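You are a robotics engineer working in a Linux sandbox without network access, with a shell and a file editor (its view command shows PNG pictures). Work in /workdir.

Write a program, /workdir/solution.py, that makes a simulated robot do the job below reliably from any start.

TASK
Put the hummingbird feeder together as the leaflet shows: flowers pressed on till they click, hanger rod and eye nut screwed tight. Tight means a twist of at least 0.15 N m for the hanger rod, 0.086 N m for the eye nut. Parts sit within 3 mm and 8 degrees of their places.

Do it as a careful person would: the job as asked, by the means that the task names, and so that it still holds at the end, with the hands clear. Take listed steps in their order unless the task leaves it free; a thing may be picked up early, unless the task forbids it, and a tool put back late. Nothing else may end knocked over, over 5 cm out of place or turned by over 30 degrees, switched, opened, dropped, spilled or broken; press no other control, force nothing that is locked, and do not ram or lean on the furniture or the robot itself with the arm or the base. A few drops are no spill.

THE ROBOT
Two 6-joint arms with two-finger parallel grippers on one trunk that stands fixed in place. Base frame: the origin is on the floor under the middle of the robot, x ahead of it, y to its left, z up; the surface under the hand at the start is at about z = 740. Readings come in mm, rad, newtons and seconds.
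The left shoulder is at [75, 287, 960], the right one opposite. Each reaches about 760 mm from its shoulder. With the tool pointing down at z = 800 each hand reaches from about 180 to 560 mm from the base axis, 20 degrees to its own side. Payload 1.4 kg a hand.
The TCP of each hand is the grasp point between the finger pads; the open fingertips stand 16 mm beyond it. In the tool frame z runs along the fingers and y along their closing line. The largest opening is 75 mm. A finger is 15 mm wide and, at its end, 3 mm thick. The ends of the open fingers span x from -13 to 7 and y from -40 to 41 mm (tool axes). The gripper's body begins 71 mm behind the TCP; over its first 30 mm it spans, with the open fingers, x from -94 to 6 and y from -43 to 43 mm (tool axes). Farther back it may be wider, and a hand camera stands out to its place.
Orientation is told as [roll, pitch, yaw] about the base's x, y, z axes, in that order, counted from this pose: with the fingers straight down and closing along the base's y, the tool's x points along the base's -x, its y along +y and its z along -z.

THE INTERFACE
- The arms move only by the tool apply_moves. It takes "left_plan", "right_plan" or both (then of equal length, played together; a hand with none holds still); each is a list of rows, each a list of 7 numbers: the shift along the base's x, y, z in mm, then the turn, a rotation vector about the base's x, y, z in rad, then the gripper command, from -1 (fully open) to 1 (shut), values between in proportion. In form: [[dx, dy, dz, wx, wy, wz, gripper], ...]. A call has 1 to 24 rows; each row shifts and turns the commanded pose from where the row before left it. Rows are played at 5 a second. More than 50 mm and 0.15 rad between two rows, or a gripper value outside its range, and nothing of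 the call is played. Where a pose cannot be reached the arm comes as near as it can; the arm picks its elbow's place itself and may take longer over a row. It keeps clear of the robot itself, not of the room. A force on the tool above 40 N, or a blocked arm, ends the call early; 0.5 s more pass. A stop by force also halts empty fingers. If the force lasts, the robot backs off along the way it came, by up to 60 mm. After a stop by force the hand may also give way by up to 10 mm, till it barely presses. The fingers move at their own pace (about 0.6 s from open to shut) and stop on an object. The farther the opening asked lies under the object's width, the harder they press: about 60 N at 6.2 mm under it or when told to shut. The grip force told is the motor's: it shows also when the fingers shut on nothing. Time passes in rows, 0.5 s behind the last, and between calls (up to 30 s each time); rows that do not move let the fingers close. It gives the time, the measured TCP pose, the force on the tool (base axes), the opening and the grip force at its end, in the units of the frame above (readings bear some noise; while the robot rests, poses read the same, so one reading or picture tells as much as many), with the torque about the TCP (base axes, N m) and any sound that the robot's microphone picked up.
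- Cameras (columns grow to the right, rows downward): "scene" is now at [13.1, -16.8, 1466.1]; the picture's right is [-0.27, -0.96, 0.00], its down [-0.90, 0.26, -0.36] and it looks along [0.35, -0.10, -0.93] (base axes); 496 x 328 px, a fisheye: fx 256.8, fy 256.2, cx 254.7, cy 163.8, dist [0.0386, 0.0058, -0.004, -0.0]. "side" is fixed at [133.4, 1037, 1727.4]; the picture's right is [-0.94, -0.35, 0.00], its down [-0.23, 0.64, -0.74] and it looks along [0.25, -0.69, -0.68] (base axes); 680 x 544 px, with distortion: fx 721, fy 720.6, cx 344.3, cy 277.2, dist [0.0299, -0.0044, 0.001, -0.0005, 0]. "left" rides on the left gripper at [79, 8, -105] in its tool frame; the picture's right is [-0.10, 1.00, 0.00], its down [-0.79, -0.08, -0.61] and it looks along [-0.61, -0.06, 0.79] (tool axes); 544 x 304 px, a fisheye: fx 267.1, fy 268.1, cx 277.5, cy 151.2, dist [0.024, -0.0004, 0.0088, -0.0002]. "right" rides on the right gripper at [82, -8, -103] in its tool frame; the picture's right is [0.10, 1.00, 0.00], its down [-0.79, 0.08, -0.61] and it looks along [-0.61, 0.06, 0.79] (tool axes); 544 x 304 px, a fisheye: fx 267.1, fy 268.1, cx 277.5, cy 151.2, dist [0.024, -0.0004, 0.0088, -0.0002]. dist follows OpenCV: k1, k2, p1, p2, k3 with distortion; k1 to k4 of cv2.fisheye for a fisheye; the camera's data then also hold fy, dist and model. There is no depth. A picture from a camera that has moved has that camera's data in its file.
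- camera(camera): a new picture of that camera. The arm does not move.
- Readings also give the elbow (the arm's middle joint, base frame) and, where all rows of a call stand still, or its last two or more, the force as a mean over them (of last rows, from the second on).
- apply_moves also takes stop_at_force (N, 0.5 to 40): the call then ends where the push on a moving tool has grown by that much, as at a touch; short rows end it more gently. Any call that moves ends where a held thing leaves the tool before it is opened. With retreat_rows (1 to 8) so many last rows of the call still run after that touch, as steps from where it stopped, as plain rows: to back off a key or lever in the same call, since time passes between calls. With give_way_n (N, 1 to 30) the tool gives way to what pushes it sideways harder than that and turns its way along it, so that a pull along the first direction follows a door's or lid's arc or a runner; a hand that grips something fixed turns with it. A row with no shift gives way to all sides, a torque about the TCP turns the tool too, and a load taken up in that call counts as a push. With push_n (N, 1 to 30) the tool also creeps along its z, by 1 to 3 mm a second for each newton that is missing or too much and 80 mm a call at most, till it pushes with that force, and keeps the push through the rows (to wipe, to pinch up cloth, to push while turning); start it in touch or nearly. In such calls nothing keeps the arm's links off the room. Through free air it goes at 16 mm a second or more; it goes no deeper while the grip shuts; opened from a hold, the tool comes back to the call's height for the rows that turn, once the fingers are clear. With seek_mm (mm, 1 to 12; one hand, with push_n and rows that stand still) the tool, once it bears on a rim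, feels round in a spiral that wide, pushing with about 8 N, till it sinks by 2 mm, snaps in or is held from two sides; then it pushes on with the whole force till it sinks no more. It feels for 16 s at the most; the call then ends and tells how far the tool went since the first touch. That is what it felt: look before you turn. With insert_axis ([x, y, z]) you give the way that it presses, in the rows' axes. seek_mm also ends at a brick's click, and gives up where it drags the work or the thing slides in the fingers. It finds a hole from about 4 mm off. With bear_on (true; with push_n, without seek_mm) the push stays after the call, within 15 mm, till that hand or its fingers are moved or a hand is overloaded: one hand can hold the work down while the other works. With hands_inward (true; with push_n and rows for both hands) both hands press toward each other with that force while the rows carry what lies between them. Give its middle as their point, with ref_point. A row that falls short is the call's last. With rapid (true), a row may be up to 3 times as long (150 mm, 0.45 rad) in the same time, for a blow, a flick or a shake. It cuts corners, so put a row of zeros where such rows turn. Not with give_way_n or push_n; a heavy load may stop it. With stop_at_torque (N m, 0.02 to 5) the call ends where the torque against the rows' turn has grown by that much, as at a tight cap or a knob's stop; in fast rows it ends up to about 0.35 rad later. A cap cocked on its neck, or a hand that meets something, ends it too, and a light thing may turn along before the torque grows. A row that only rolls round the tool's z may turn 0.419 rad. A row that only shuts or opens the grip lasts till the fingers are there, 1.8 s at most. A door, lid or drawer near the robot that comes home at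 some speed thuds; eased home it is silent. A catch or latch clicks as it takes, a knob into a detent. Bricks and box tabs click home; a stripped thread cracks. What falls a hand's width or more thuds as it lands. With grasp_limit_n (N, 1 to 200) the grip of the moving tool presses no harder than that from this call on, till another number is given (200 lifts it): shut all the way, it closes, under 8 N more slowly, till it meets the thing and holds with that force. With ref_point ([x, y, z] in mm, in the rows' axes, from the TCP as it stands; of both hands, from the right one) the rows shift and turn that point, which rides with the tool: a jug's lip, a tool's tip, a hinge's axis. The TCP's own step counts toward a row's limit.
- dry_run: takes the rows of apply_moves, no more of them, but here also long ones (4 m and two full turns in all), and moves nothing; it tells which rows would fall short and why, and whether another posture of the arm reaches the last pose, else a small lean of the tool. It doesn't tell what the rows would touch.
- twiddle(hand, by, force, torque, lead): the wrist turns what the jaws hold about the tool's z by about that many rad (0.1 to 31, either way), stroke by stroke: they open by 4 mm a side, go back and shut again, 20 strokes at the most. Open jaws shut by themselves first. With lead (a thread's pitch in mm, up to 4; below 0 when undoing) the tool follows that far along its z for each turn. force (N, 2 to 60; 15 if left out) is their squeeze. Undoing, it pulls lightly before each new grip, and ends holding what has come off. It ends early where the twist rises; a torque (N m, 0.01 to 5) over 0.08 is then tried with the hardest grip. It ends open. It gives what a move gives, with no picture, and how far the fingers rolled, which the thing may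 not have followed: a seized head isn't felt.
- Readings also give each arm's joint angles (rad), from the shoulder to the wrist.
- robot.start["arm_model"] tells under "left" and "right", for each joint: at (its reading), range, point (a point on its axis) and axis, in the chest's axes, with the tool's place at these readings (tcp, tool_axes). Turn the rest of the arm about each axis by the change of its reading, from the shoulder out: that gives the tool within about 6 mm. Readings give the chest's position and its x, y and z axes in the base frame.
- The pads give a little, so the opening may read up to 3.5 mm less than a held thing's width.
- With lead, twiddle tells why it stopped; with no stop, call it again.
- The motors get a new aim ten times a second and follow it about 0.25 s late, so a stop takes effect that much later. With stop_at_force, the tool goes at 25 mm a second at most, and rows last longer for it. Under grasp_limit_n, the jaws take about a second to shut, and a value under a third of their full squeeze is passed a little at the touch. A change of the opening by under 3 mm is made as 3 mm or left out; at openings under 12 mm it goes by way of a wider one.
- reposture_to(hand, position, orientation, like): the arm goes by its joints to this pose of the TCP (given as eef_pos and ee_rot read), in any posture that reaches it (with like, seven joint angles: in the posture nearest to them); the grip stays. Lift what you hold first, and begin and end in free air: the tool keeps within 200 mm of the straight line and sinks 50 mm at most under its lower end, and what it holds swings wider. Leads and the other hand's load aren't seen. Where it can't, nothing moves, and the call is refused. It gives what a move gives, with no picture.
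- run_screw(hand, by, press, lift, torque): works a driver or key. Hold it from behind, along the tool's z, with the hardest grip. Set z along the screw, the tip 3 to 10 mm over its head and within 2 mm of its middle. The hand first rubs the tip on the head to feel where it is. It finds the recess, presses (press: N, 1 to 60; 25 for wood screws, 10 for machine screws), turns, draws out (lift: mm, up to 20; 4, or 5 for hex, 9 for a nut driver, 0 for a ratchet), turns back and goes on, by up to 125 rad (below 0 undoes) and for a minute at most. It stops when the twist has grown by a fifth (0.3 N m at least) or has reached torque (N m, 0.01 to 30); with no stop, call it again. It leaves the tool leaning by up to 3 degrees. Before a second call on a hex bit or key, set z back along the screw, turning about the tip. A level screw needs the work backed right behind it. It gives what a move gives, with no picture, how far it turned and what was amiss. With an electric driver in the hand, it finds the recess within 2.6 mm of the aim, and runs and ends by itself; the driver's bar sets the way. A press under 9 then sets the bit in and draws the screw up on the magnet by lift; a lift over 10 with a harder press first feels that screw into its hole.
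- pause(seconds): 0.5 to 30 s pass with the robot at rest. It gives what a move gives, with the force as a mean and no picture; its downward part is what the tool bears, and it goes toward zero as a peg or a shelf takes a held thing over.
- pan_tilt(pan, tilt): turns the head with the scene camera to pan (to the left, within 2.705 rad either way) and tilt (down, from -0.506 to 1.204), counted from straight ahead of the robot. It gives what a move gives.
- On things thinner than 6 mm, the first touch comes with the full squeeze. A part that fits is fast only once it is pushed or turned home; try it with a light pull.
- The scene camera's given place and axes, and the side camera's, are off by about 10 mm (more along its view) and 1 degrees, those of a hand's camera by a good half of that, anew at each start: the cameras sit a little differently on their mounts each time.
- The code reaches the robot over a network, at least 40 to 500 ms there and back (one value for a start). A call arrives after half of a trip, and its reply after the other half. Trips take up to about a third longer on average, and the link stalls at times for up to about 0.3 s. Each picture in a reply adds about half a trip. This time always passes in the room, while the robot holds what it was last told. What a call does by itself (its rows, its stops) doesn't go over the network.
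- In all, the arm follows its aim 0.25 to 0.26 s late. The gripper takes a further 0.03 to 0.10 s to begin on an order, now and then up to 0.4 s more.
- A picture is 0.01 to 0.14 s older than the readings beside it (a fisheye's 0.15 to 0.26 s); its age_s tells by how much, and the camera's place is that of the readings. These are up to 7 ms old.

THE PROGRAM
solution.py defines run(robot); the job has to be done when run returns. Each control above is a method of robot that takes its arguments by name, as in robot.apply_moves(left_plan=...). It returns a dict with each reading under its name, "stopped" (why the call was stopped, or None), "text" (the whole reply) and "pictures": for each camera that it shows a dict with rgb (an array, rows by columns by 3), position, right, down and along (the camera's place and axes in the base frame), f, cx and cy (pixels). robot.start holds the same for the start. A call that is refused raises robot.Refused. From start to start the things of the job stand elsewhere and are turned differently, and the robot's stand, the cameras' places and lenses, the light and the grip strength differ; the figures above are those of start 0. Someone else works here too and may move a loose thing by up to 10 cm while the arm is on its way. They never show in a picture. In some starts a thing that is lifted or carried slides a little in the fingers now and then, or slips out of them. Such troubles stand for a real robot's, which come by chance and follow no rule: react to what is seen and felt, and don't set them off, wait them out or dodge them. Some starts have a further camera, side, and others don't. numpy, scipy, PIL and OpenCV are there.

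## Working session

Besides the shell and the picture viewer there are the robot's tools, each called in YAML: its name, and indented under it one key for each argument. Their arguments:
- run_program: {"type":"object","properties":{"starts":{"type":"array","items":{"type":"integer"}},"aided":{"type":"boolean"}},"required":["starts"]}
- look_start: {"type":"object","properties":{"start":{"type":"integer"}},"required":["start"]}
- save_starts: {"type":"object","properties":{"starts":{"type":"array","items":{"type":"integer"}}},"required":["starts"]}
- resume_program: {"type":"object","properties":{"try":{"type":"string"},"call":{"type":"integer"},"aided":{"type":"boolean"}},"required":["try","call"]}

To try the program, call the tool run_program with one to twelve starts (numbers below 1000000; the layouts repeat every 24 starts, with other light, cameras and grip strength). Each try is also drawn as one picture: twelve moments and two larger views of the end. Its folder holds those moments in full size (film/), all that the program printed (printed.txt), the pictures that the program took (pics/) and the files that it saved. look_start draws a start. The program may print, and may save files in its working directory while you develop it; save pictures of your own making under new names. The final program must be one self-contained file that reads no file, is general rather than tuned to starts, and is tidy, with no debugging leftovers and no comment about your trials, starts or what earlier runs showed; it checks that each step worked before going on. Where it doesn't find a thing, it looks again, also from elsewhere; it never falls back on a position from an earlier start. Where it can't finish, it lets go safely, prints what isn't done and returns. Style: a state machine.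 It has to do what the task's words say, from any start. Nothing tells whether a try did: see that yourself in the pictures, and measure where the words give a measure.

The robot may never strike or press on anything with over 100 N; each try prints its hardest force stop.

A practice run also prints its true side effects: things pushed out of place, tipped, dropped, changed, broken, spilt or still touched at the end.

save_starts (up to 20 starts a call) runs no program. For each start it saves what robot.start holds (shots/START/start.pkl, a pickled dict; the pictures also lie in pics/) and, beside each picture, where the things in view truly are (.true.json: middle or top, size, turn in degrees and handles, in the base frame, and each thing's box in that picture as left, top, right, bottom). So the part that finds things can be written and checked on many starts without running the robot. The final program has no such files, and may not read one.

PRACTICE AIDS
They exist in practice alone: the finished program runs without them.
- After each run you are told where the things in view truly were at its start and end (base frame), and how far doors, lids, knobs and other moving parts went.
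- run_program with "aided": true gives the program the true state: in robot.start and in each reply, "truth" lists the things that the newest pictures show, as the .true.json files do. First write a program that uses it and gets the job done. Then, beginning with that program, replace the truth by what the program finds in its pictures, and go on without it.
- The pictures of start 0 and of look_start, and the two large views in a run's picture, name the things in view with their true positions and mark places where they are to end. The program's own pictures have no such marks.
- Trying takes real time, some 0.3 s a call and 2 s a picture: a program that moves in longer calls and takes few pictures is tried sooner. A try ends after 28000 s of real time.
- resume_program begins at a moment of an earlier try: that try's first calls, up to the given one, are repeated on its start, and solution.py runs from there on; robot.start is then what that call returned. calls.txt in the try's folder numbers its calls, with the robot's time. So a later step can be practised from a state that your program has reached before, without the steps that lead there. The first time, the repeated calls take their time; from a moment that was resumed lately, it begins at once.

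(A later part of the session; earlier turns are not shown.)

```bash
cd /workdir && cat src/p9*.py
```

```text
# ---------------------------------------------------------------- the job

PARKED = (-1.15, 250, 1000)
SURVEY = ((-0.35, 250, 950, 0, 0, -0.5), (0.15, 380, 930, 0.15, 0.3, 0.4), (0.75, 280, 950, 0, -0.2, -0.3),
          (0.65, 420, 900, 0, 0.1, 0.5))
SWEEP = [(swing, radius, 940, tilt) for radius, tilt in ((260, 0), (430, 0.15))
         for swing in (0.9, 0.3, -0.3, -0.9, -1.5)[::1 if tilt else -1]]
HEAD_VIEWS = ((0.4, 1.0), (-0.4, 1.0), (1.1, 1.1), (-1.1, 1.1))
SQUEEZE, HARDEST = 40, 200
MISSES = np.mgrid[-5:5.01:0.25, -5:5.01:0.25].reshape(2, -1).T
TRIES_PER_STEP = 24


class Thread:
    """A thread of a length in rad, with the twists that have been read while screwing it.

    The twist to be read when it is tight allows for the wrist's friction. It is had only if the hand pushes down
    hard enough, since nothing but the table holds the dish.
    """

    def __init__(self, length, twist, push):
        self.length, self.twist, self.tight_push = length, twist, push
        self.turned, self.strokes, self.twists = 0.0, 0, []

    def seated(self):
        return max(self.twists[-3:], default=0) > 0.16

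    def tight(self):
        return sum(twist >= self.twist for twist in self.twists[-6:]) >= 2

    def push(self):
        slipping = sum(0.16 < twist < self.twist for twist in self.twists[-12:])
        return min(self.tight_push + 1.5 * slipping, 28) if self.seated() else 10


class Step:
    """One step of the leaflet.

    The part goes on the part of an earlier step. Above that part's origin it meets its pin at the entry height, if it
    is no farther off than the capture, sinks to the loose height, and is pressed or screwed down to the seat height.
    """

    def __init__(self, body, on=None, heights=(0, 0, 0), capture=1.1, guides=(), offset=(0, 0), thread=None):
        self.body, self.support, self.level = body, on and on.body, on.level + on.seat if on else TABLE_Z
        self.entry, self.loose, self.seat = heights
        self.capture, self.guides, self.offset, self.thread = capture, guides, np.array([*offset[:2], 0.0]), thread
        self.clear = 14 + (self.entry if body.kind is FLOWER or not on else on.body.kind.height)
        self.done = False
        self.tries = 0

    def place(self, height):
        return act(self.support.T, self.offset) + height * UP


def leaflet(bodies):
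    dish, ring, cover, *flowers, rod, guard, moat, nut = bodies
    base = Step(dish)
    lid = Step(cover, base, (73, 35.8, 35.8), guides=(dish, ring))
    hanger = Step(rod, base, (73, 67.5, 59.8), guides=(cover, dish), thread=Thread(37, 0.28, 19))
    return [base, Step(ring, base, (35.6, 23.7, 23.7), 2.2, (dish,)), lid,
            *(Step(flower, lid, (14.6, 9.5, 8), 0.9, (cover,), peg) for flower, peg in zip(flowers, circle(PEG_CIRCLE, 5))),
            hanger, Step(guard, hanger, (90, 36.8, 36.8), guides=(rod, cover)),
            Step(moat, hanger, (105, 70.8, 70.8), guides=(guard, rod)),
            Step(nut, hanger, (105, 100, 94), guides=(guard, moat, rod), thread=Thread(37, 0.21, 12))]


class Job:
    """The state machine: each state does its work and returns the next state."""

    def __init__(self, robot):
        self.rig = Rig(robot)
        self.world, self.sight, self.arms = self.rig.world, self.rig.sight, self.rig.arms
        self.steps = leaflet(self.world.bodies)
        self.step, self.dish = self.steps[0], self.steps[0].body
        self.room = self.planner = self.arm = self.body = self.grasp = self.rest = self.up = None
        self.astray = False

    def run(self):
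        state = self.survey
        while state:
            try:
                state = state()
            except (Trouble, self.rig.robot.Refused) as trouble:
                print(f"Trouble: {trouble}.")
                self.step.tries += 1
                state = None if self.step.tries > TRIES_PER_STEP + 6 else self.recover
        left = [step.body.kind.name for step in self.steps if not step.done]
        print("Not done: " + ", ".join(left) + "." if left else "The feeder is put together.")

    # ------------------------------------------------------------ states

    def survey(self):
        """Finds the parts from the head, then lets each hand's camera calibrate its arm on them."""
        for side, arm in self.arms.items():
            arm.reposture(stance(side, *PARKED))
        views = [self.look_from_head(*way) for way in HEAD_VIEWS[:2]]
        self.room = Room(self.world, views)
        for side in reversed(SIDES):
            arm, located = self.use(side), 0
            for where in SURVEY:
                self.go(stance(side, *where))
                for span in (19, FULL_OPENING) * (located < 2):
                    arm.set_fingers(span)
                    located += self.sight.locate_camera(self.rig.picture(side, masked=False), arm.opening)
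                self.look()
        self.room = Room(self.world, views)
        self.planner = Planner(self.world, self.room)
        return self.choose

    def choose(self):
        """Decides what comes next."""
        step = next((step for step in self.steps if not step.done), None)
        if step is None or step.tries > TRIES_PER_STEP:
            return self.finish
        self.step, self.body, self.grasp = step, step.body, None
        step.tries += 1
        if self.astray:
            return self.find_feeder
        if step.body is self.dish:
            return self.find if self.dish.lost else self.make_room
        if step.body.fitted:
            return self.regrip
        if step.body.kind is FLOWER:
            self.take_nearest_flower()
        if self.body.lost:
            return self.find
        return self.prepare([None, 0] if self.body.rest == 0 else [next_rest(self.body), self.body.rest])

    def make_room(self):
        """Clears a place that both hands can work at and stands the dish there."""
        planner = self.planner
        if planner.site is None:
            planner.choose_site(self.dish)
        for body in self.world.known():
            if body is not self.dish and not body.fitted and planner.spare(body, planner.site) < 0:
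                self.body = body
                return self.prepare([body.rest])
        if norm(self.dish.T[:2, 3] - planner.site) > 15:
            return self.prepare([0])
        self.dish.fitted = self.step.done = True
        return self.choose

    def find(self):
        """Looks for a lost part: from the head, then with each hand's camera from all round."""
        self.use(None)
        for way in HEAD_VIEWS:
            self.look_from_head(*way, any_rest=True)
            if not self.body.lost:
                return self.choose
        for side in reversed(SIDES):
            self.use(side).span = FULL_OPENING
            for where in SWEEP:
                self.go(stance(side, *where))
                self.look(any_rest=True)
                if not self.body.lost:
                    return self.choose
        self.sight.disproved.clear()
        raise Trouble(f"the {self.body.kind.name} is nowhere to be seen")

    def find_feeder(self):
        """Looks from the head for what has been built so far; room has to be made round it anew."""
        self.use(None)
        for way in HEAD_VIEWS:
            view = self.look_from_head(*way)
            for body in reversed(self.world.known()):
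                if body.fitted and body.kind.radius > 60 and self.sight.follow(view, body, spreads=[40]):
                    self.astray = self.steps[0].done = False
                    self.dish.fitted = len(self.built()) > 1
                    self.planner.site = self.dish.T[:2, 3].copy() if self.dish.fitted else None
                    return self.choose
        raise Trouble("the feeder is nowhere to be seen")

    def pick(self):
        """Grasps a part that lies on the table and lifts it."""
        body, arm = self.body, self.use(self.grasp.side)
        for _ in range(3):
            arm.span = self.grasp.opening
            self.go(arm.chain.joints(self.grasp.hover(body.T)))
            self.sighted(body)
            grasp = self.planner.grasp(body, [arm.side], self.rest, like=self.grasp)
            if grasp is None:
                return self.choose
            self.grasp = grasp
            off = difference(grasp.hover(body.T), arm.tool())
            if norm(off[:3]) < 14 and norm(off[3:]) < 0.12 and arm.span == grasp.opening:
                break
        else:
            raise Trouble(f"the {body.kind.name} is not where it seems")
        out, hold = way_out(grasp.R), grasp.hold
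        arm.glide(grasp.hover(body.T))
        arm.glide(shifted(grasp.tool(body.T), 14 * out))
        self.sighted(body)
        short = -5 * arm.dip_way(hold.in_tool)[0] * hold.low
        arm.glide(shifted(grasp.tool(body.T), short + out), pace=0.12, free=False)
        self.look(body)
        arm.settle(shifted(grasp.tool(body.T), short), hold.in_tool, np.diag([1, 1, 0.8, 0.02, 0.02, 0.04]), tries=4)
        if hold.low:
            arm.dip(hold.in_tool, 11)
        self.close_on(body)
        self.up = arm.tool()[2, :3]
        self.raise_by(28)
        self.sighted(body)
        return self.fit if self.rest is None else self.set_down

    def set_down(self):
        """Sets the held part down where, and so that, it can be taken better."""
        body, arm, world = self.body, self.arm, self.world
        lying = 1 < body.kind.rests[body.rest][0] < 2

        def up():
            return self.up if lying and self.rest == body.rest else rest_up(body.kind, self.rest, body.T[:3, :3])

        def goal(height):
            resting = self.planner.resting(body, up(), self.rest)
            return pose(rot_z(rotvec(R @ resting[:3, :3].T)[2]), [*spot, height]) @ resting

        fitters = self.fitters()
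        taker = arm.side if arm.side in fitters or not fitters else fitters[0]
        spot, R = self.planner.berth(body, up(), self.rest, self.grasp.opening, taker,
                                     self.planner.site if body is self.dish else None)
        self.go(arm.chain.joints(goal(24)))
        self.look(body)
        arm.glide(goal(4))
        arm.settle(goal(4), body.T[:3, 3], np.diag([4, 4, 2, 0.02, 0.02, 0.1]), tries=2)
        arm.glide(goal(-2.5), pace=0.06, free=False)
        self.release()
        tilt, height = body.kind.rests[self.rest]
        R = body.T[:3, :3]
        level = math.cos(tilt) * UP + math.sin(tilt) * unit(R[:, 2] * [1, 1, 0])
        world.place(body, pose(turn_onto(R[:, 2], level) @ R, [*body.T[:2, 3], TABLE_Z + height]),
                    3 * RESTING + FIRM + 0.05 * SPIN)
        body.rest, body.sure = self.rest, self.rest == 0
        self.withdraw(body)
        return self.choose

    def fit(self):
        """Brings the held part over its pin and lowers it there, feeling round for the pin if it misses."""
        step, body, arm = self.step, self.body, self.arm
        R = self.planner.fitting_turn(arm.side, body.T, [step.place(step.clear), step.place(step.seat)],
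                                      self.grasp.opening, [body], step.thread)
        if R is None:
            raise Trouble(f"the {body.kind.name} can't be fitted as it is held")
        aside = R[:2, 1] * (body.kind.radius + 25) * (body.kind in (COVER, GUARD))
        aside *= np.sign(aside @ (arm.tool()[:2, 3] - step.place(0)[:2]))
        self.go(arm.chain.joints(self.upright(R, step.clear, aside)))
        self.sighted(body, *step.guides)
        arm.glide(self.upright(R, step.clear))
        arm.glide(self.upright(R, step.entry + 6), pace=0.12)
        self.rig.clicked = False
        distances = np.linalg.norm(MISSES, axis=1)
        belief = np.exp(-0.5 * (distances / 0.9) ** 2) + 0.03 * np.exp(-0.5 * (distances / 2.5) ** 2)
        catches = 0.9 / (1 + np.exp((np.linalg.norm(MISSES[:, None] - MISSES, axis=-1) - step.capture) / 0.2))
        for _ in range(16):
            self.look(body, *step.guides)
            if self.tap(R, MISSES[np.argmax(catches @ belief)]):
                return self.screw if step.thread else self.press if body.kind is FLOWER else self.leave
            belief *= 1 - catches[np.argmin(np.linalg.norm(MISSES - self.over_support()[:2], axis=1))]
            self.look(body, *step.guides)
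            arm.glide(self.upright(R, step.entry + 5), pace=0.1, free=False)
        raise Trouble(f"the {body.kind.name} does not go on")

    def press(self):
        """Presses the held flower down, ever harder, till it clicks."""
        arm, q = self.arm, self.arm.q
        way = unit(self.dish.T[:3, 3] - 300 * UP - self.step.place(0))
        for force in (10, 16, 22, 28, 34):
            if not self.rig.clicked:
                arm.push(q, force * way)
        arm.push(arm.q, np.zeros(3))
        if not self.rig.clicked:
            raise Trouble("the flower does not click")
        return self.leave

    def screw(self):
        """Makes one stroke with the held rod or nut, in short strides once it is on its seat."""
        step, arm, thread = self.step, self.arm, self.step.thread
        start = self.upright(arm.tool()[:3, :3], self.over_support()[2])
        room = min(PI if self.body.kind is NUT else 3.6, SIDES[arm.side] * arm.q[5] + 1.9)
        axis, angle = step.place(0), 0.0
        while angle < room - 0.05 and not thread.tight():
            stride = min(0.12 if thread.seated() else room / 4, room - angle)
            arm.swivel(start, axis, -angle, -angle - stride, force=-thread.push() * UP)
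            angle += stride
            thread.twists.append(arm.twist())
        thread.turned += angle
        thread.strokes += 1
        arm.push(arm.q, np.zeros(3))
        self.world.blur(self.world.doubt(self.built(), (6 if thread.seated() else 0.7) * RESTING))
        self.release(wide=True)
        self.tie(np.interp(thread.turned, [0, thread.length], [step.loose, step.seat]), 2)
        if thread.strokes > thread.length and not thread.tight():
            raise Trouble(f"the {self.body.kind.name} does not get tight")
        return self.leave if thread.tight() else self.regrip

    def regrip(self):
        """Takes hold anew of a part that is on its pin but not yet fast."""
        step, body, hold = self.step, self.body, HOLDS[self.body.kind][0]
        sides = self.fitters() or list(SIDES)
        arm = self.arm if self.arm and self.arm.side in sides else self.use(sides[0])
        held, opening = pose(DOWN, hold.in_tool - DOWN @ hold.point), self.wide_opening()
        headings = AROUND if hold.closing is None else azimuth(body.T[:, 0]) + np.array([0, PI])
        R = self.planner.fitting_turn(arm.side, held, [body.T[:3, 3]], opening, self.built(), step.thread, headings)
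        if R is None:
            raise Trouble(f"no hand can get at the {body.kind.name}")
        self.grasp = grasp = Grasp(arm.side, body.kind, hold, R, body.T, opening, 0)
        if norm(grasp.tool(body.T)[:3, 3] - arm.tool()[:3, 3]) < 15:
            arm.refresh()
            back = wrap(azimuth(R[:, 0]) - azimuth(arm.tool()[:, 0]) - PI + 0.5) + PI - 0.5
            arm.swivel(grasp.tool(body.T), body.T[:3, 3], -back, 0)
        else:
            arm.span = opening
            self.go(arm.chain.joints(grasp.hover(body.T)))
            self.sighted(body, *step.guides)
            arm.glide(grasp.hover(body.T))
            arm.glide(grasp.tool(body.T), pace=0.15, free=False)
        self.look(body, *step.guides)
        arm.settle(grasp.tool(body.T), hold.in_tool, np.diag([1, 1, 2, 0.02, 0.02, 0.06]), tries=3)
        self.close_on(body)
        return self.screw if step.thread else self.press

    def leave(self):
        """Lets go of a part that is home and checks that it sits at its height."""
        step, body = self.step, self.body
        if body.hand:
            self.release()
        self.withdraw(body, *step.guides)
        if self.over_support()[2] > step.seat + 3.5:
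            raise Trouble(f"the {body.kind.name} sits too high")
        self.tie(step.seat, 0.3)
        step.done, body.buried = True, body.kind is FLOWER
        self.planner.failed.clear()
        if all(other.done for other in self.steps if other.body.kind is FLOWER):
            for other in self.built():
                other.turn_matters = other.turn_known = False
        return self.choose

    def recover(self):
        """Brings the hand back to an empty, raised state after any trouble."""
        arm, body = self.arm, self.held()
        if self.planner is None:
            return self.survey
        if arm is None:
            return self.choose
        self.planner.failed += filter(None, [self.grasp])
        self.step.thread and self.step.thread.twists.clear()
        arm.push(arm.q, np.zeros(3))
        if body and arm.opening < self.grasp.hold.width - 4.5:
            self.release()
            body.lost, body.sure = not body.fitted, False
        elif body and not body.fitted:
            self.raise_by(max(10, 0 if self.rest is not None else self.step.clear - self.over_support()[2]))
            self.rest = body.rest
            return self.set_down
        elif body:
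            self.release(wide=True)
        elif self.grasp and arm.span < self.grasp.opening:
            arm.set_fingers(self.grasp.opening)
        if arm.tool()[2, 3] < TABLE_Z + 230:
            self.raise_by(45)
        self.look(any_rest=True)
        return self.choose

    def finish(self):
        self.use(None)

    # ------------------------------------------------------------ helpers

    def prepare(self, rests):
        """Plans a grasp for the first of these that can be had: fitting the part (None) or a rest to set it down in."""
        for self.rest in rests:
            grasp = self.planner.grasp(self.body, self.fitters() if self.rest is None else SIDES, self.rest)
            if grasp:
                self.grasp = grasp
                return self.pick
        raise Trouble(f"no hand can get at the {self.body.kind.name}")

    def fitters(self):
        """The arms that can reach the place of the part in hand."""
        step = next(step for step in self.steps if step.body is self.body)
        hold, site, sides = HOLDS[step.body.kind][0], self.dish.T[:2, 3] if self.dish.fitted else self.planner.site, []
        for side in SIDES:
            farthest = site + unit(site - arm_base(side)[:2]) * norm(step.offset)
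            height = step.level + step.clear + hold.point[2] + hold.in_tool[2]
            q = self.planner.joints(side, stacked(turns(rot_z, AROUND) @ DOWN, [*farthest, height]))
            if not np.isnan(q).any() if step.thread else (slack(q) > 0.1).any():
                sides.append(side)
        return sides

    def take_nearest_flower(self):
        """The flowers are alike, so the handiest one is taken for the next peg."""
        waiting = [step for step in self.steps if step.body.kind is FLOWER and not step.body.fitted]
        nearest = min(waiting, key=lambda step: np.inf if step.body.lost else norm(step.body.T[:2, 3] - self.dish.T[:2, 3]))
        self.step.body, nearest.body = nearest.body, self.step.body
        self.body = self.step.body

    def held(self):
        return next((body for body in self.world.bodies if body.hand), None)

    def built(self):
        return [body for body in self.world.bodies if body.fitted and not body.hand]

    def over_support(self):
        return self.world.pose(self.body)[:3, 3] - self.step.place(0)

    def upright(self, R, height, offset=(0, 0)):
        """The tool's pose, turned about like R, that holds the part upright at this height over its place."""
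        held = self.body.T
        R = turn_onto(R @ held[:3, 2], UP) @ R
        return pose(R, self.step.place(height) + [*offset, 0] - R @ held[:3, 3])

    def tap(self, R, offset):
        """Lowers the held part at this offset from its pin; returns whether it went on."""
        step, arm, origin = self.step, self.arm, self.body.T[:3, 3]
        way = arm.dip_way(origin)[0]
        tolerance = np.diag([0.35 * step.capture] * 2 + [1, 0.015, 0.015, 0.15])
        tolerance[:3, 2] = 1.6 * way
        arm.settle(shifted(self.upright(R, step.entry, offset), -3.8 * way), origin, tolerance, tries=8)
        arm.dip(origin, self.over_support()[2] - step.entry + 7)
        if self.over_support()[2] > step.entry - 2.2:
            return False
        arm.glide(self.upright(R, step.loose - 2, self.over_support()[:2]), pace=0.1, force=-2 * UP)
        self.body.fitted = self.over_support()[2] < step.loose + max(2.8, 0.3 * (step.entry - step.loose))
        return self.body.fitted

    def tie(self, height, doubt):
        """Takes in that the fitted part stands upright on its pin at this height."""
        world, step = self.world, self.step
        play = (0.1, 0.002) if step.thread else (step.capture / 2, 0.01)
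        world.blur(world.doubt([step.body], [1, 1, 8, 0.05, 0.05, 0], act(step.body.T, self.grasp.hold.point)))
        T, H = world.relative(world.body_frame(step.support), world.body_frame(step.body))
        error = np.r_[step.offset + height * UP - T[:3, 3], np.cross(T[:3, 2], UP)[:2]]
        world.require(H[:5], error, np.array([play[0], play[0], doubt, play[1], play[1]]))

    def close_on(self, body):
        """Shuts the fingers, which draw the part to their middle."""
        world, arm, hold = self.world, self.arm, self.grasp.hold
        arm.set_fingers(0, HARDEST if body.fitted and self.step.thread else SQUEEZE)
        if not hold.width - 4.5 < arm.opening < min(self.grasp.opening - 6, hold.width + 8):
            raise Trouble(f"the fingers have not closed on the {body.kind.name}")
        world.attach(body, arm.side)
        point = act(body.T, hold.point)
        if not body.fitted:
            world.blur(world.doubt([body], [0.4, 2, 0.3, 0.02, 0.015, 0.06], point))
        world.require(world.rows(body.slot, lever(point - body.T[:3, 3]))[1:2], -point[1:2],
                      1.0 if body.fitted else 0.5 if body.kind in (FLOWER, NUT) else 0.15)

    def wide_opening(self):
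        """An opening in which the fingers can turn round the part."""
        return 11 + (32.4 if self.body.kind is NUT else HOLDS[self.body.kind][0].width + 3)

    def release(self, wide=False):
        body = self.held()
        self.world.detach(body)
        self.arm.set_fingers(self.wide_opening() if wide else self.grasp.opening)

    def withdraw(self, body, *others):
        """Draws the open hand off a part and looks at it."""
        self.arm.glide(self.grasp.hover(body.T, self.arm.tool()), pace=0.18)
        self.world.blur(self.world.doubt([body], [0.5, 0.5, 1, 0.01, 0.01, 0]) * body.fitted)
        self.look(body, *others)

    def use(self, side):
        """Parks the other arm and returns this one."""
        if self.arm is not None and self.arm.side != side:
            self.go(stance(self.arm.side, *PARKED))
        self.arm = self.arms.get(side)
        return self.arm

    def go(self, q):
        arm, load = self.arm, self.held()
        if slack(q) < -0.02:
            raise Trouble(f"the {arm.side} arm can't reach there")
        if load is None:
            arm.refresh()
        path = self.room.route(arm.side, np.clip(q, Q_LOW, Q_HIGH), max(arm.opening, arm.span), load)
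        arm.follow(path, pace=0.5 if load else 0.8)

    def raise_by(self, height):
        """Lifts the hand straight up, or draws it in as well where the arm is too short for that."""
        arm = self.arm
        goal = shifted(arm.tool(), height * UP)
        if slack(arm.chain.joints(goal)) > 0:
            arm.glide(goal, pace=0.15, free=False)
        else:
            arm.follow([self.room.raised(arm.side, arm.q, forward(arm.side, arm.q)[0][2, 3] + height, 800)], 0.15)

    def look(self, *first, any_rest=False):
        return self.study(self.rig.picture(self.arm.side), first, any_rest)

    def look_from_head(self, pan, tilt, any_rest=False):
        self.rig.call("pan_tilt", pan=pan, tilt=tilt)
        view = self.rig.picture("scene")
        self.study(view, (), any_rest)
        return view

    def study(self, view, first, any_rest):
        seen = self.sight.track(view, first)
        return seen + self.sight.search(view, [body for body in self.world.bodies if body.lost], any_rest)

    def sighted(self, body, *guides):
        """Takes a picture in which the part, and one at least of the guides, has to be found."""
        seen = self.look(body, *guides)
        if guides and not any(guide in seen for guide in guides):
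            self.astray = True
            raise Trouble("the feeder is not to be seen where it should be")
        if body not in seen:
            raise Trouble(f"the {body.kind.name} is not to be seen where it should be")


def run(robot):
    Job(robot).run()
```

```bash
cd /workdir && cat dev/build.py dev/trace.py dev/ck.py dev/ed.py dev/ovl.py dev/rp.py dev/mont.py; ls runs; nproc; free -g
```

```text
import glob,sys
def source(upto='z'): return ''.join(open(f).read() for f in sorted(glob.glob('/workdir/src/p*.py')) if f.split('/')[-1][:2]<=upto)
def module(upto='z'):
    open('/tmp/sol.py','w').write(source(upto)); sys.path.insert(0,'/tmp'); import sol; return sol
if __name__=='__main__':
    open('/workdir/solution.py','w').write(source()+''.join(open('/workdir/dev/'+f).read() for f in sys.argv[1:]))


# DEV-ONLY tracing
import pickle, time, traceback, os, functools
np.set_printoptions(precision=1,suppress=True,linewidth=200)
LIMIT=[1150,4200]
class Watchdog(Exception): pass
class Logged:
    def __init__(s, robot):
        s.t0 = time.time()
        s._r = robot; s.start = robot.start; s.Refused = robot.Refused; s.log = [('start', {}, s.slim(robot.start))]
    def slim(s, r):
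        r = dict(r); r['pictures'] = {k: {a: b for a, b in p.items() if a != 'rgb'} for k, p in r.get('pictures', {}).items()}
        return r
    def __getattr__(s, n):
        if n.startswith('_'): raise AttributeError(n)
        f = getattr(s._r, n)
        def g(**kw):
            if len(s.log) > LIMIT[0] or time.time() - s.t0 > LIMIT[1]: raise Watchdog(f'watchdog after {len(s.log)} calls')
            r = f(**kw); s.log.append((n, kw, s.slim(r)))
            snd=[l for l in r['text'].split('\n') if n=='apply_moves' and not l.startswith(('left_','right_','chest','head ','t:','left joints','right joints','stopped'))]
            if snd or r.get('stopped'): tr('   !!',snd,r.get('stopped'))
            return r
        return g
D={'job':None,'out':[],'base':0}
def ncall(): return len(D['job'].rig.robot.log)-1+D['base']
def tr(*a):
    D['out'].append(f"{ncall():4d} "+' '.join(str(x) for x in a))
def short(b): return b.kind.name.split()[-1][:4]+(str(D['job'].world.bodies.index(b)-2) if b.kind is FLOWER else '')
def rel():
    j=D['job']; b=j.held()
    b=b or (j.step.body if j.step.body.fitted else None)
    if b is None or b is not j.step.body or j.step.support is None or (j.rest is not None and not b.fitted): return ''
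    T=j.world.pose(b); p=T[:3,3]-j.step.place(0)
    return f"rel {p[0]:.2f} {p[1]:.2f} h {p[2]:.2f} tilt {T[0,2]*1e3:.0f} {T[1,2]*1e3:.0f}" if norm(p[:2])<30 else ''
def wrapm(cls,name,after):
    old=getattr(cls,name)
    @functools.wraps(old)
    def f(self,*a,**k):
        r=old(self,*a,**k); after(self,r,*a,**k); return r
    setattr(cls,name,f)
FITS=[]
wrapm(Sight,'fit',lambda s,r,view,cam,body,T,C: FITS.append((body,r)))
_study=Job.study
def study(self,view,first,any_rest):
    FITS.clear(); t=time.time(); r=_study(self,view,first,any_rest); d={}
    for b,f in FITS:
        if f.count and b in first: d.setdefault(b,[]).append(f)
    b=self.held()
    tr('  look',view.name,f'{time.time()-t:.1f}s',' '.join(f"{short(b)}:{v[0].score:.2f}/{v[0].count}/{v[0].surprise:.1f}"+('' if b in r else 'X') for b,v in d.items()),f'+{len(r)}',
       'lost '+','.join(short(b) for b in self.world.bodies if b.lost) if any(b.lost for b in self.world.bodies) else '',
       f"inhand {b.T[:3,3]} {b.T[:3,2]*1e3}" if b else '',rel())
    return r
Job.study=study
def fz(a): return a.rig.reading.get(a.side+'_mean force',a.rig.reading[a.side+'_force'])
wrapm(Arm,'dip',lambda s,r,*a: tr('  dip',rel(),fz(s)))
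wrapm(Arm,'settle',lambda s,r,goal,point,*a,**k: tr('  settled',difference(goal@pose(t=point),s.tool()@pose(t=point))*[1,1,1,1e3,1e3,1e3],rel()))
wrapm(Arm,'glide',lambda s,r,T,**k: tr('  glide',difference(T,s.tool())[:3],rel(),fz(s)) if k.get('force') is not None or k.get('free')==False else 0)
wrapm(Arm,'set_fingers',lambda s,r,*a: tr('  fingers',s.span,s.opening,s.rig.reading[s.side+'_gripper_force'],rel()))
wrapm(Arm,'push',lambda s,r,q,f: tr('  push %.0f'%norm(f),rel(),fz(s)) if norm(f) else 0)
TW=[]
wrapm(Arm,'swivel',lambda s,r,*a,**k: TW.append('%.2f(%.0f)'%(s.twist(),fz(s)[2])) if 'force' in k else 0)
wrapm(Job,'screw',lambda s,r: (tr('  twists',' '.join(TW),'turned %.1f'%s.step.thread.turned,rel()),TW.clear()))
wrapm(Planner,'choose_site',lambda s,r,*a: tr('  site',s.site))
wrapm(Planner,'berth',lambda s,r,*a: tr('  berth',r[0],r[1][:,2]*10))
def state(name):
    old=getattr(Job,name)
    def f(self):
        g=self.grasp
        D['state']=name
        if name not in ('choose','make_room','screw') and not (name=='regrip' and self.step.thread and self.step.thread.turned>4): tr(name.upper(),short(self.body) if self.body else '',f"t={self.rig.reading['t']:.0f}",*((g.side,'rest',self.rest,'hold',g.hold.point,f'lean {math.acos(-g.R[2,2]):.2f} cant {g.R[2,1]:.2f} cost {g.cost:.1f}') if name=='pick' else ()))
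        if name in ('choose','press','fit','regrip','set_down','recover','leave'):
            r=self.rig.robot; n=ncall(); self.rig.robot=None; rd=self.rig.reading; self.rig.reading=r.slim(rd)
            os.makedirs('ck',exist_ok=True); pickle.dump((name,Pk.dumps(self)),open(f'ck/{n}.pkl','wb')); self.rig.robot=r
        try: return old(self)
        except Exception as e: tr('TROUBLE',repr(e)); raise
    f.__name__=name; setattr(Job,name,f)
class Pk:
    """pickles with this module's classes and constants by name"""
    @staticmethod
    def table():
        G=globals(); t={k:v for k,v in G.items() if isinstance(v,(type,Kind)) and (isinstance(v,Kind) or v.__module__==Job.__module__)}
        t.update({f'hold {k.name} {i}':h for k,hs in HOLDS.items() for i,h in enumerate(hs)}); return t
    @staticmethod
    def dumps(o):
        import io,copyreg; ids={id(v):k for k,v in Pk.table().items()}; f=io.BytesIO()
        class P(pickle.Pickler):
            def persistent_id(s,x): return ids.get(id(x))
        P(f,2).dump(o); return f.getvalue()
    @staticmethod
    def loads(b):
        import io; t=Pk.table()
        class U(pickle.Unpickler):
            def persistent_load(s,k): return t[k]
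        return U(io.BytesIO(b)).load()
for _n in ('survey','choose','find','pick','set_down','fit','press','screw','recover','inspect','make_room','find_feeder','regrip','leave','finish'):
    if hasattr(Job,_n): state(_n)
RESUME=None
def run(robot):
    robot=Logged(robot); t0=time.time()
    try:
        if RESUME:
            name,b=pickle.load(open(RESUME[0],'rb')); job=D['job']=Pk.loads(b); job.rig.robot=robot; D['base']=int(RESUME[0].split('/')[-1][:-4])
            job.survey=getattr(job,RESUME[1] or name)
        else: job=D['job']=Job(robot)
        job.run()
    except Exception: tr(traceback.format_exc()); print(traceback.format_exc()[-500:])
    finally:
        tr('END t=%.0f'%D['job'].rig.reading['t'],' '.join(f'{short(b)}:{D["job"].world.pose(b)[:3,3]}' for b in D['job'].world.known() if b.kind is not FLOWER))
        pickle.dump(robot.log,open('log.pkl','wb')); open('trace.txt','w').write('\n'.join(D['out'])+'\n'); print(f'real {time.time()-t0:.0f}s cpu {time.process_time():.0f}s')
import sys,pickle; sys.path.insert(0,'/workdir/dev'); import build
open('/tmp/sol.py','w').write(build.source()+open('/workdir/dev/trace.py').read()); sys.path.insert(0,'/tmp'); import sol as S
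import numpy as np
class Fake:
    log=[0]; Refused=RuntimeError
def load(run,n):
    name,b=pickle.load(open(f'/workdir/runs/{run}/ck/{n}.pkl','rb')); j=S.Pk.loads(b); S.D['job']=j; j.rig.robot=Fake(); return j
def sub(f,a,b,n=1):
    f='/workdir/'+(f if '/' in f else 'src/'+[x for x in __import__('os').listdir('/workdir/src') if x.startswith(f)][0])
    s=open(f).read(); assert s.count(a)>=1,(f,a); assert n==0 or s.count(a)==1,('many',f,a); open(f,'w').write(s.replace(a,b))
# usage: ovl.py out half scale run:call:name[:bodyidx] ...   overlay of the model at a checkpoint on its newest picture
import sys,glob,json,cv2,pickle; sys.path.insert(0,'/workdir/dev')
from ck import *
def getview(j,run,n):
    L=pickle.load(open(f'/workdir/runs/{run}/log.pkl','rb'))
    import replay
    L=replay.load(f'/workdir/runs/{run}'); base=getattr(getview,'base',0); i=n-base
    while L[i][0]!='camera': i-=1
    (c,p),=L[i][2]['pictures'].items(); p=replay.pic(p)
    return j.sight.view(c,p,j.arms[c].opening if c in S.SIDES else None)
def draw(j,v,b,half,sc):
    cam=j.world.camera_frame(v); T,H=j.world.relative(cam,j.world.body_frame(b))
    f=j.sight.fit(v,cam[0],b,T,H@j.world.P@H.T+np.diag([.3]*3+[1e-4]*3)); T=S.nudged(T,f.step)
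    c=v.project(S.act(T,b.kind.middle)); x0,y0=(c-half).astype(int)
    im=cv2.warpAffine(np.uint8(v.rgb[:,:,::-1]),np.float32([[sc,0,-x0*sc],[0,sc,-y0*sc]]),(2*half*sc,2*half*sc),flags=cv2.INTER_CUBIC)
    for p,m,bd in zip(v.project(S.act(T,f.line.points)),f.matched,f.line.border):
        cv2.circle(im,tuple(((p-[x0,y0])*sc).round().astype(int)),1,((0,255,0) if bd else (255,255,0)) if m>0.4 else ((0,0,255) if bd else (255,0,255)),-1)
    cv2.putText(im,'%.2f'%f.score,(3,14),0,0.5,(0,255,255),1); return im
if __name__=='__main__':
    half,sc=int(sys.argv[2]),int(sys.argv[3]); ims=[]
    for a in sys.argv[4:]:
        run,n,k=a.split(':'); j=load(run,int(n)); ims.append(draw(j,getview(j,run,int(n)),j.world.bodies[int(k)],half,sc))
    cols=min(len(ims),3)
    while len(ims)%cols: ims.append(ims[0]*0)
    cv2.imwrite(sys.argv[1],np.vstack([np.hstack(ims[i:i+cols]) for i in range(0,len(ims),cols)]))
# replays vision between a checkpoint and a later call; draws the step's body (or idx) for chosen calls
import sys; sys.path.insert(0,'/workdir/dev')
from ovl import *
import replay,functools
replay.load=functools.lru_cache(replay.load)
def rp(run,ck,last,show=(),idx=None,half=70,sc=2,first=None):
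    L=replay.load('/workdir/runs/'+run); j=load(run,ck); b=j.body if idx is None else j.world.bodies[idx]; ims=[]
    for i in range(ck+1,last+1):
        n,kw,r=L[i]
        if n=='camera':
            v=getview(j,run,i); S.FITS.clear(); j.sight.track(v,first(j) if first else (b,))
            print(i,b.T[:3,3],b.T[:3,2]*1e3,[(S.short(x),round(f.score,2),round(f.surprise,1),f.step[:3].round(1).tolist()) for x,f in S.FITS if x is b])
            if i in show: ims.append(draw(j,v,b,half,sc))
        else:
            j.rig.reading=r
            for s in S.SIDES: j.world.follow(s,S.joints_read(s,r))
    return ims
import sys, cv2, numpy as np
# usage: mont.py out cols scale rot files...
out, cols, sc, rot = sys.argv[1], int(sys.argv[2]), float(sys.argv[3]), int(sys.argv[4])
ims=[]
for f in sys.argv[5:]:
    crop=None
    if ':' in f: f,c=f.split(':'); crop=list(map(int,c.split(',')))
    im=cv2.imread(f)
    if crop: im=im[crop[1]:crop[3],crop[0]:crop[2]]
    if rot: im=im[::-1,::-1]
    im=cv2.resize(im,None,fx=sc,fy=sc,interpolation=cv2.INTER_CUBIC)
    cv2.putText(im,f.split('/')[-1][:-4],(3,12),0,0.45,(0,255,255),1)
    ims.append(im)
h=max(i.shape[0] for i in ims); w=max(i.shape[1] for i in ims)
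ims=[cv2.copyMakeBorder(i,0,h-i.shape[0],0,w-i.shape[1],0) for i in ims]
while len(ims)%cols: ims.append(np.zeros_like(ims[0]))
cv2.imwrite(out,np.vstack([np.hstack(ims[i:i+cols]) for i in range(0,len(ims),cols)]))
003_start0
004_start0
005_start0
006_start0
007_start0
007_start21
007_start3
007_start6
008_start0
008_start21
009_start0
009_start21
010_start0
011_start25
011_start28
011_start31
011_start33
011_start35
011_start37
011_start40
011_start42
011_start43
011_start45
011_start46
011_start47
012_start0
012_start3
013_start23
014_start0
014_start4
015_start4
016_start4
017_start1
017_start2
017_start4
017_start5
017_start7
017_start8
018_start1
018_start2
018_start4
018_start5
018_start7
018_start8
019_start10
019_start11
019_start12
019_start13
019_start19
019_start4
019_start7
019_start9
2
               total        used        free      shared  buff/cache   available
Mem:               3           0           3           0           0           3
Swap:              0           0           0
```

```bash
cd /workdir && (git status >/dev/null 2>&1 && echo git || echo nogit); mkdir -p bak && cp -r src bak/src_019 && for s in 12 11 9 13; do echo == $s; tail -n 32 runs/019_start$s/trace.txt | cut -c1-220; done
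```

```text
nogit
== 12
    job.run()
    ~~~~~~~^^
  File "solution.py", line 1770, in run
    state = state()
  File "solution.py", line 2274, in f
    try: return old(self)
                ~~~^^^^^^
  File "solution.py", line 1943, in fit
    if self.tap(R, MISSES[np.argmax(catches @ belief)]):
       ~~~~~~~~^^^^^^^^^^^^^^^^^^^^^^^^^^^^^^^^^^^^^^^^
  File "solution.py", line 2105, in tap
    arm.settle(shifted(self.upright(R, step.entry, offset), -3.8 * way), origin, tolerance, tries=8)
    ~~~~~~~~~~^^^^^^^^^^^^^^^^^^^^^^^^^^^^^^^^^^^^^^^^^^^^^^^^^^^^^^^^^^^^^^^^^^^^^^^^^^^^^^^^^^^^^^
  File "solution.py", line 2239, in f
    r=old(self,*a,**k); after(self,r,*a,**k); return r
  File "solution.py", line 1415, in settle
    self.trim(error, at[:3, 3], tolerance)
    ~~~~~~~~~^^^^^^^^^^^^^^^^^^^^^^^^^^^^^
  File "solution.py", line 1403, in trim
    self.play([aim + self.way * np.clip(0.006 - abs(change) / 2, 0, 1), aim, aim])
    ~~~~~~~~~^^^^^^^^^^^^^^^^^^^^^^^^^^^^^^^^^^^^^^^^^^^^^^^^^^^^^^^^^^^^^^^^^^^^^
  File "solution.py", line 1315, in play
    reply = self.rig.call("apply_moves", **{self.side + "_plan": rows[first:first + 24]}, **options)
  File "solution.py", line 1442, in call
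    self.reading = getattr(self.robot, control)(**arguments)
                   ~~~~~~~~~~~~~~~~~~~~~~~~~~~~^^^^^^^^^^^^^
  File "solution.py", line 2218, in g
    if len(s.log) > LIMIT[0] or time.time() - s.t0 > LIMIT[1]: raise Watchdog(f'watchdog after {len(s.log)} calls')
                                                               ^^^^^^^^^^^^^^^^^^^^^^^^^^^^^^^^^^^^^^^^^^^^^^^^^^^^
<run_path>.Watchdog: watchdog after 1151 calls

1150 END t=1865 dish:[298.8   1.7 739.9] ring:[298.4   2.5 764.3] cove:[298.5   2.  775.9] rod:[615.8 506.4 745. ] guar:[429.1 526.3 740.1] moat:[ 659.1 -121.3  740. ] nut:[703.  318.1 753. ]
== 11
 179 TROUBLE Trouble('no hand can get at the flower')
 179 RECOVER flow4 t=312
 182   look right 0.1s  +1   
 182 TROUBLE Trouble('no hand can get at the flower')
 182 RECOVER flow4 t=319
 185   look right 0.1s  +3   
 185 TROUBLE Trouble('no hand can get at the flower')
 185 RECOVER flow4 t=326
 187   look right 0.1s  +3   
 187 TROUBLE Trouble('no hand can get at the flower')
 187 RECOVER flow4 t=329
 189   look right 0.1s  +3   
 189 TROUBLE Trouble('no hand can get at the flower')
 189 RECOVER flow4 t=333
 191   look right 0.1s  +3   
 191 TROUBLE Trouble('no hand can get at the flower')
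 191 RECOVER flow4 t=336
 193   look right 0.1s  +3   
 193 TROUBLE Trouble('no hand can get at the flower')
 193 RECOVER flow4 t=340
 195   look right 0.1s  +3   
 195 TROUBLE Trouble('no hand can get at the flower')
 195 RECOVER flow4 t=343
 197   look right 0.1s  +3   
 197 TROUBLE Trouble('no hand can get at the flower')
 197 RECOVER flow4 t=347
 199   look right 0.1s  +3   
 199 TROUBLE Trouble('no hand can get at the flower')
 199 RECOVER flow4 t=350
 201   look right 0.1s  +3   
 201 FINISH flow4 t=354
 204 END t=364 dish:[297.1   0.6 739.9] ring:[296.8   1.3 764.2] cove:[296.9  -0.1 776. ] rod:[688.6 301.3 745. ] guar:[380.5 329.2 740.1] moat:[ 429.3 -539.5  740. ] nut:[764.7 228.2 752.9]
== 9
 652 TROUBLE Trouble('no hand can get at the eye nut')
 652 RECOVER nut t=1192
 654   look right 0.1s  +4   
 654 TROUBLE Trouble('no hand can get at the eye nut')
 654 RECOVER nut t=1194
 656   look right 0.1s  +4   
 656 TROUBLE Trouble('no hand can get at the eye nut')
 656 RECOVER nut t=1196
 658   look right 0.1s  +4   
 658 TROUBLE Trouble('no hand can get at the eye nut')
 658 RECOVER nut t=1198
 660   look right 0.1s  +4   
 660 TROUBLE Trouble('no hand can get at the eye nut')
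 660 RECOVER nut t=1200
 662   look right 0.2s  +4   
 662 TROUBLE Trouble('no hand can get at the eye nut')
 662 RECOVER nut t=1202
 664   look right 0.1s  +4   
 664 TROUBLE Trouble('no hand can get at the eye nut')
 664 RECOVER nut t=1204
 666   look right 0.1s  +4   
 666 TROUBLE Trouble('no hand can get at the eye nut')
 666 RECOVER nut t=1206
 668   look right 0.1s  +4   
 668 TROUBLE Trouble('no hand can get at the eye nut')
 668 RECOVER nut t=1208
 670   look right 0.1s  +4   
 670 TROUBLE Trouble('no hand can get at the eye nut')
 670 RECOVER nut t=1210
 672   look right 0.1s  +4   
 672 FINISH nut t=1212
 675 END t=1221 dish:[296.2   3.3 739.7] ring:[296.    5.  764.2] cove:[295.6   2.5 775.8] rod:[295.8   3.3 799.5] guar:[293.9   3.9 836.6] moat:[294.5   3.3 869.7] nut:[736.6 293.2 753.1]
== 13
 736 TROUBLE Trouble("the right arm can't reach there")
 736 RECOVER nut t=1584
 738   look right 0.1s  +4   rel -0.48 -0.32 h 93.07 tilt -2 -3
 738 TROUBLE Trouble("the right arm can't reach there")
 738 RECOVER nut t=1587
 740   look right 0.2s  +5   rel -0.46 -0.35 h 93.08 tilt -1 -3
 740 TROUBLE Trouble("the right arm can't reach there")
 740 RECOVER nut t=1589
 742   look right 0.2s  +5   rel -0.44 -0.38 h 93.10 tilt -1 -3
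 742 TROUBLE Trouble("the right arm can't reach there")
 742 RECOVER nut t=1591
 744   look right 0.1s  +4   rel -0.44 -0.41 h 93.16 tilt -0 -3
 744 TROUBLE Trouble("the right arm can't reach there")
 744 RECOVER nut t=1594
 746   look right 0.2s  +4   rel -0.43 -0.43 h 93.24 tilt 0 -3
 746 TROUBLE Trouble("the right arm can't reach there")
 746 RECOVER nut t=1596
 748   look right 0.1s  +4   rel -0.42 -0.46 h 93.33 tilt 1 -3
 748 TROUBLE Trouble("the right arm can't reach there")
 748 RECOVER nut t=1598
 750   look right 0.2s  +4   rel -0.42 -0.48 h 93.38 tilt 1 -3
 750 TROUBLE Trouble("the right arm can't reach there")
 750 RECOVER nut t=1601
 752   look right 0.1s  +4   rel -0.41 -0.51 h 93.42 tilt 2 -3
 752 TROUBLE Trouble("the right arm can't reach there")
 752 RECOVER nut t=1603
 754   look right 0.2s  +4   rel -0.41 -0.53 h 93.48 tilt 2 -4
 754 TROUBLE Trouble("the right arm can't reach there")
 754 RECOVER nut t=1605
 756   look right 0.1s  +4   rel -0.41 -0.56 h 93.54 tilt 2 -4
 756 FINISH nut t=1608
 759 END t=1618 dish:[302.5  45.2 740. ] ring:[301.1  46.4 764.2] cove:[302.   44.8 775.8] rod:[301.9  45.1 799.8] guar:[300.9  45.5 836.2] moat:[300.7  44.6 869.8] nut:[301.5  44.5 893.3]
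```

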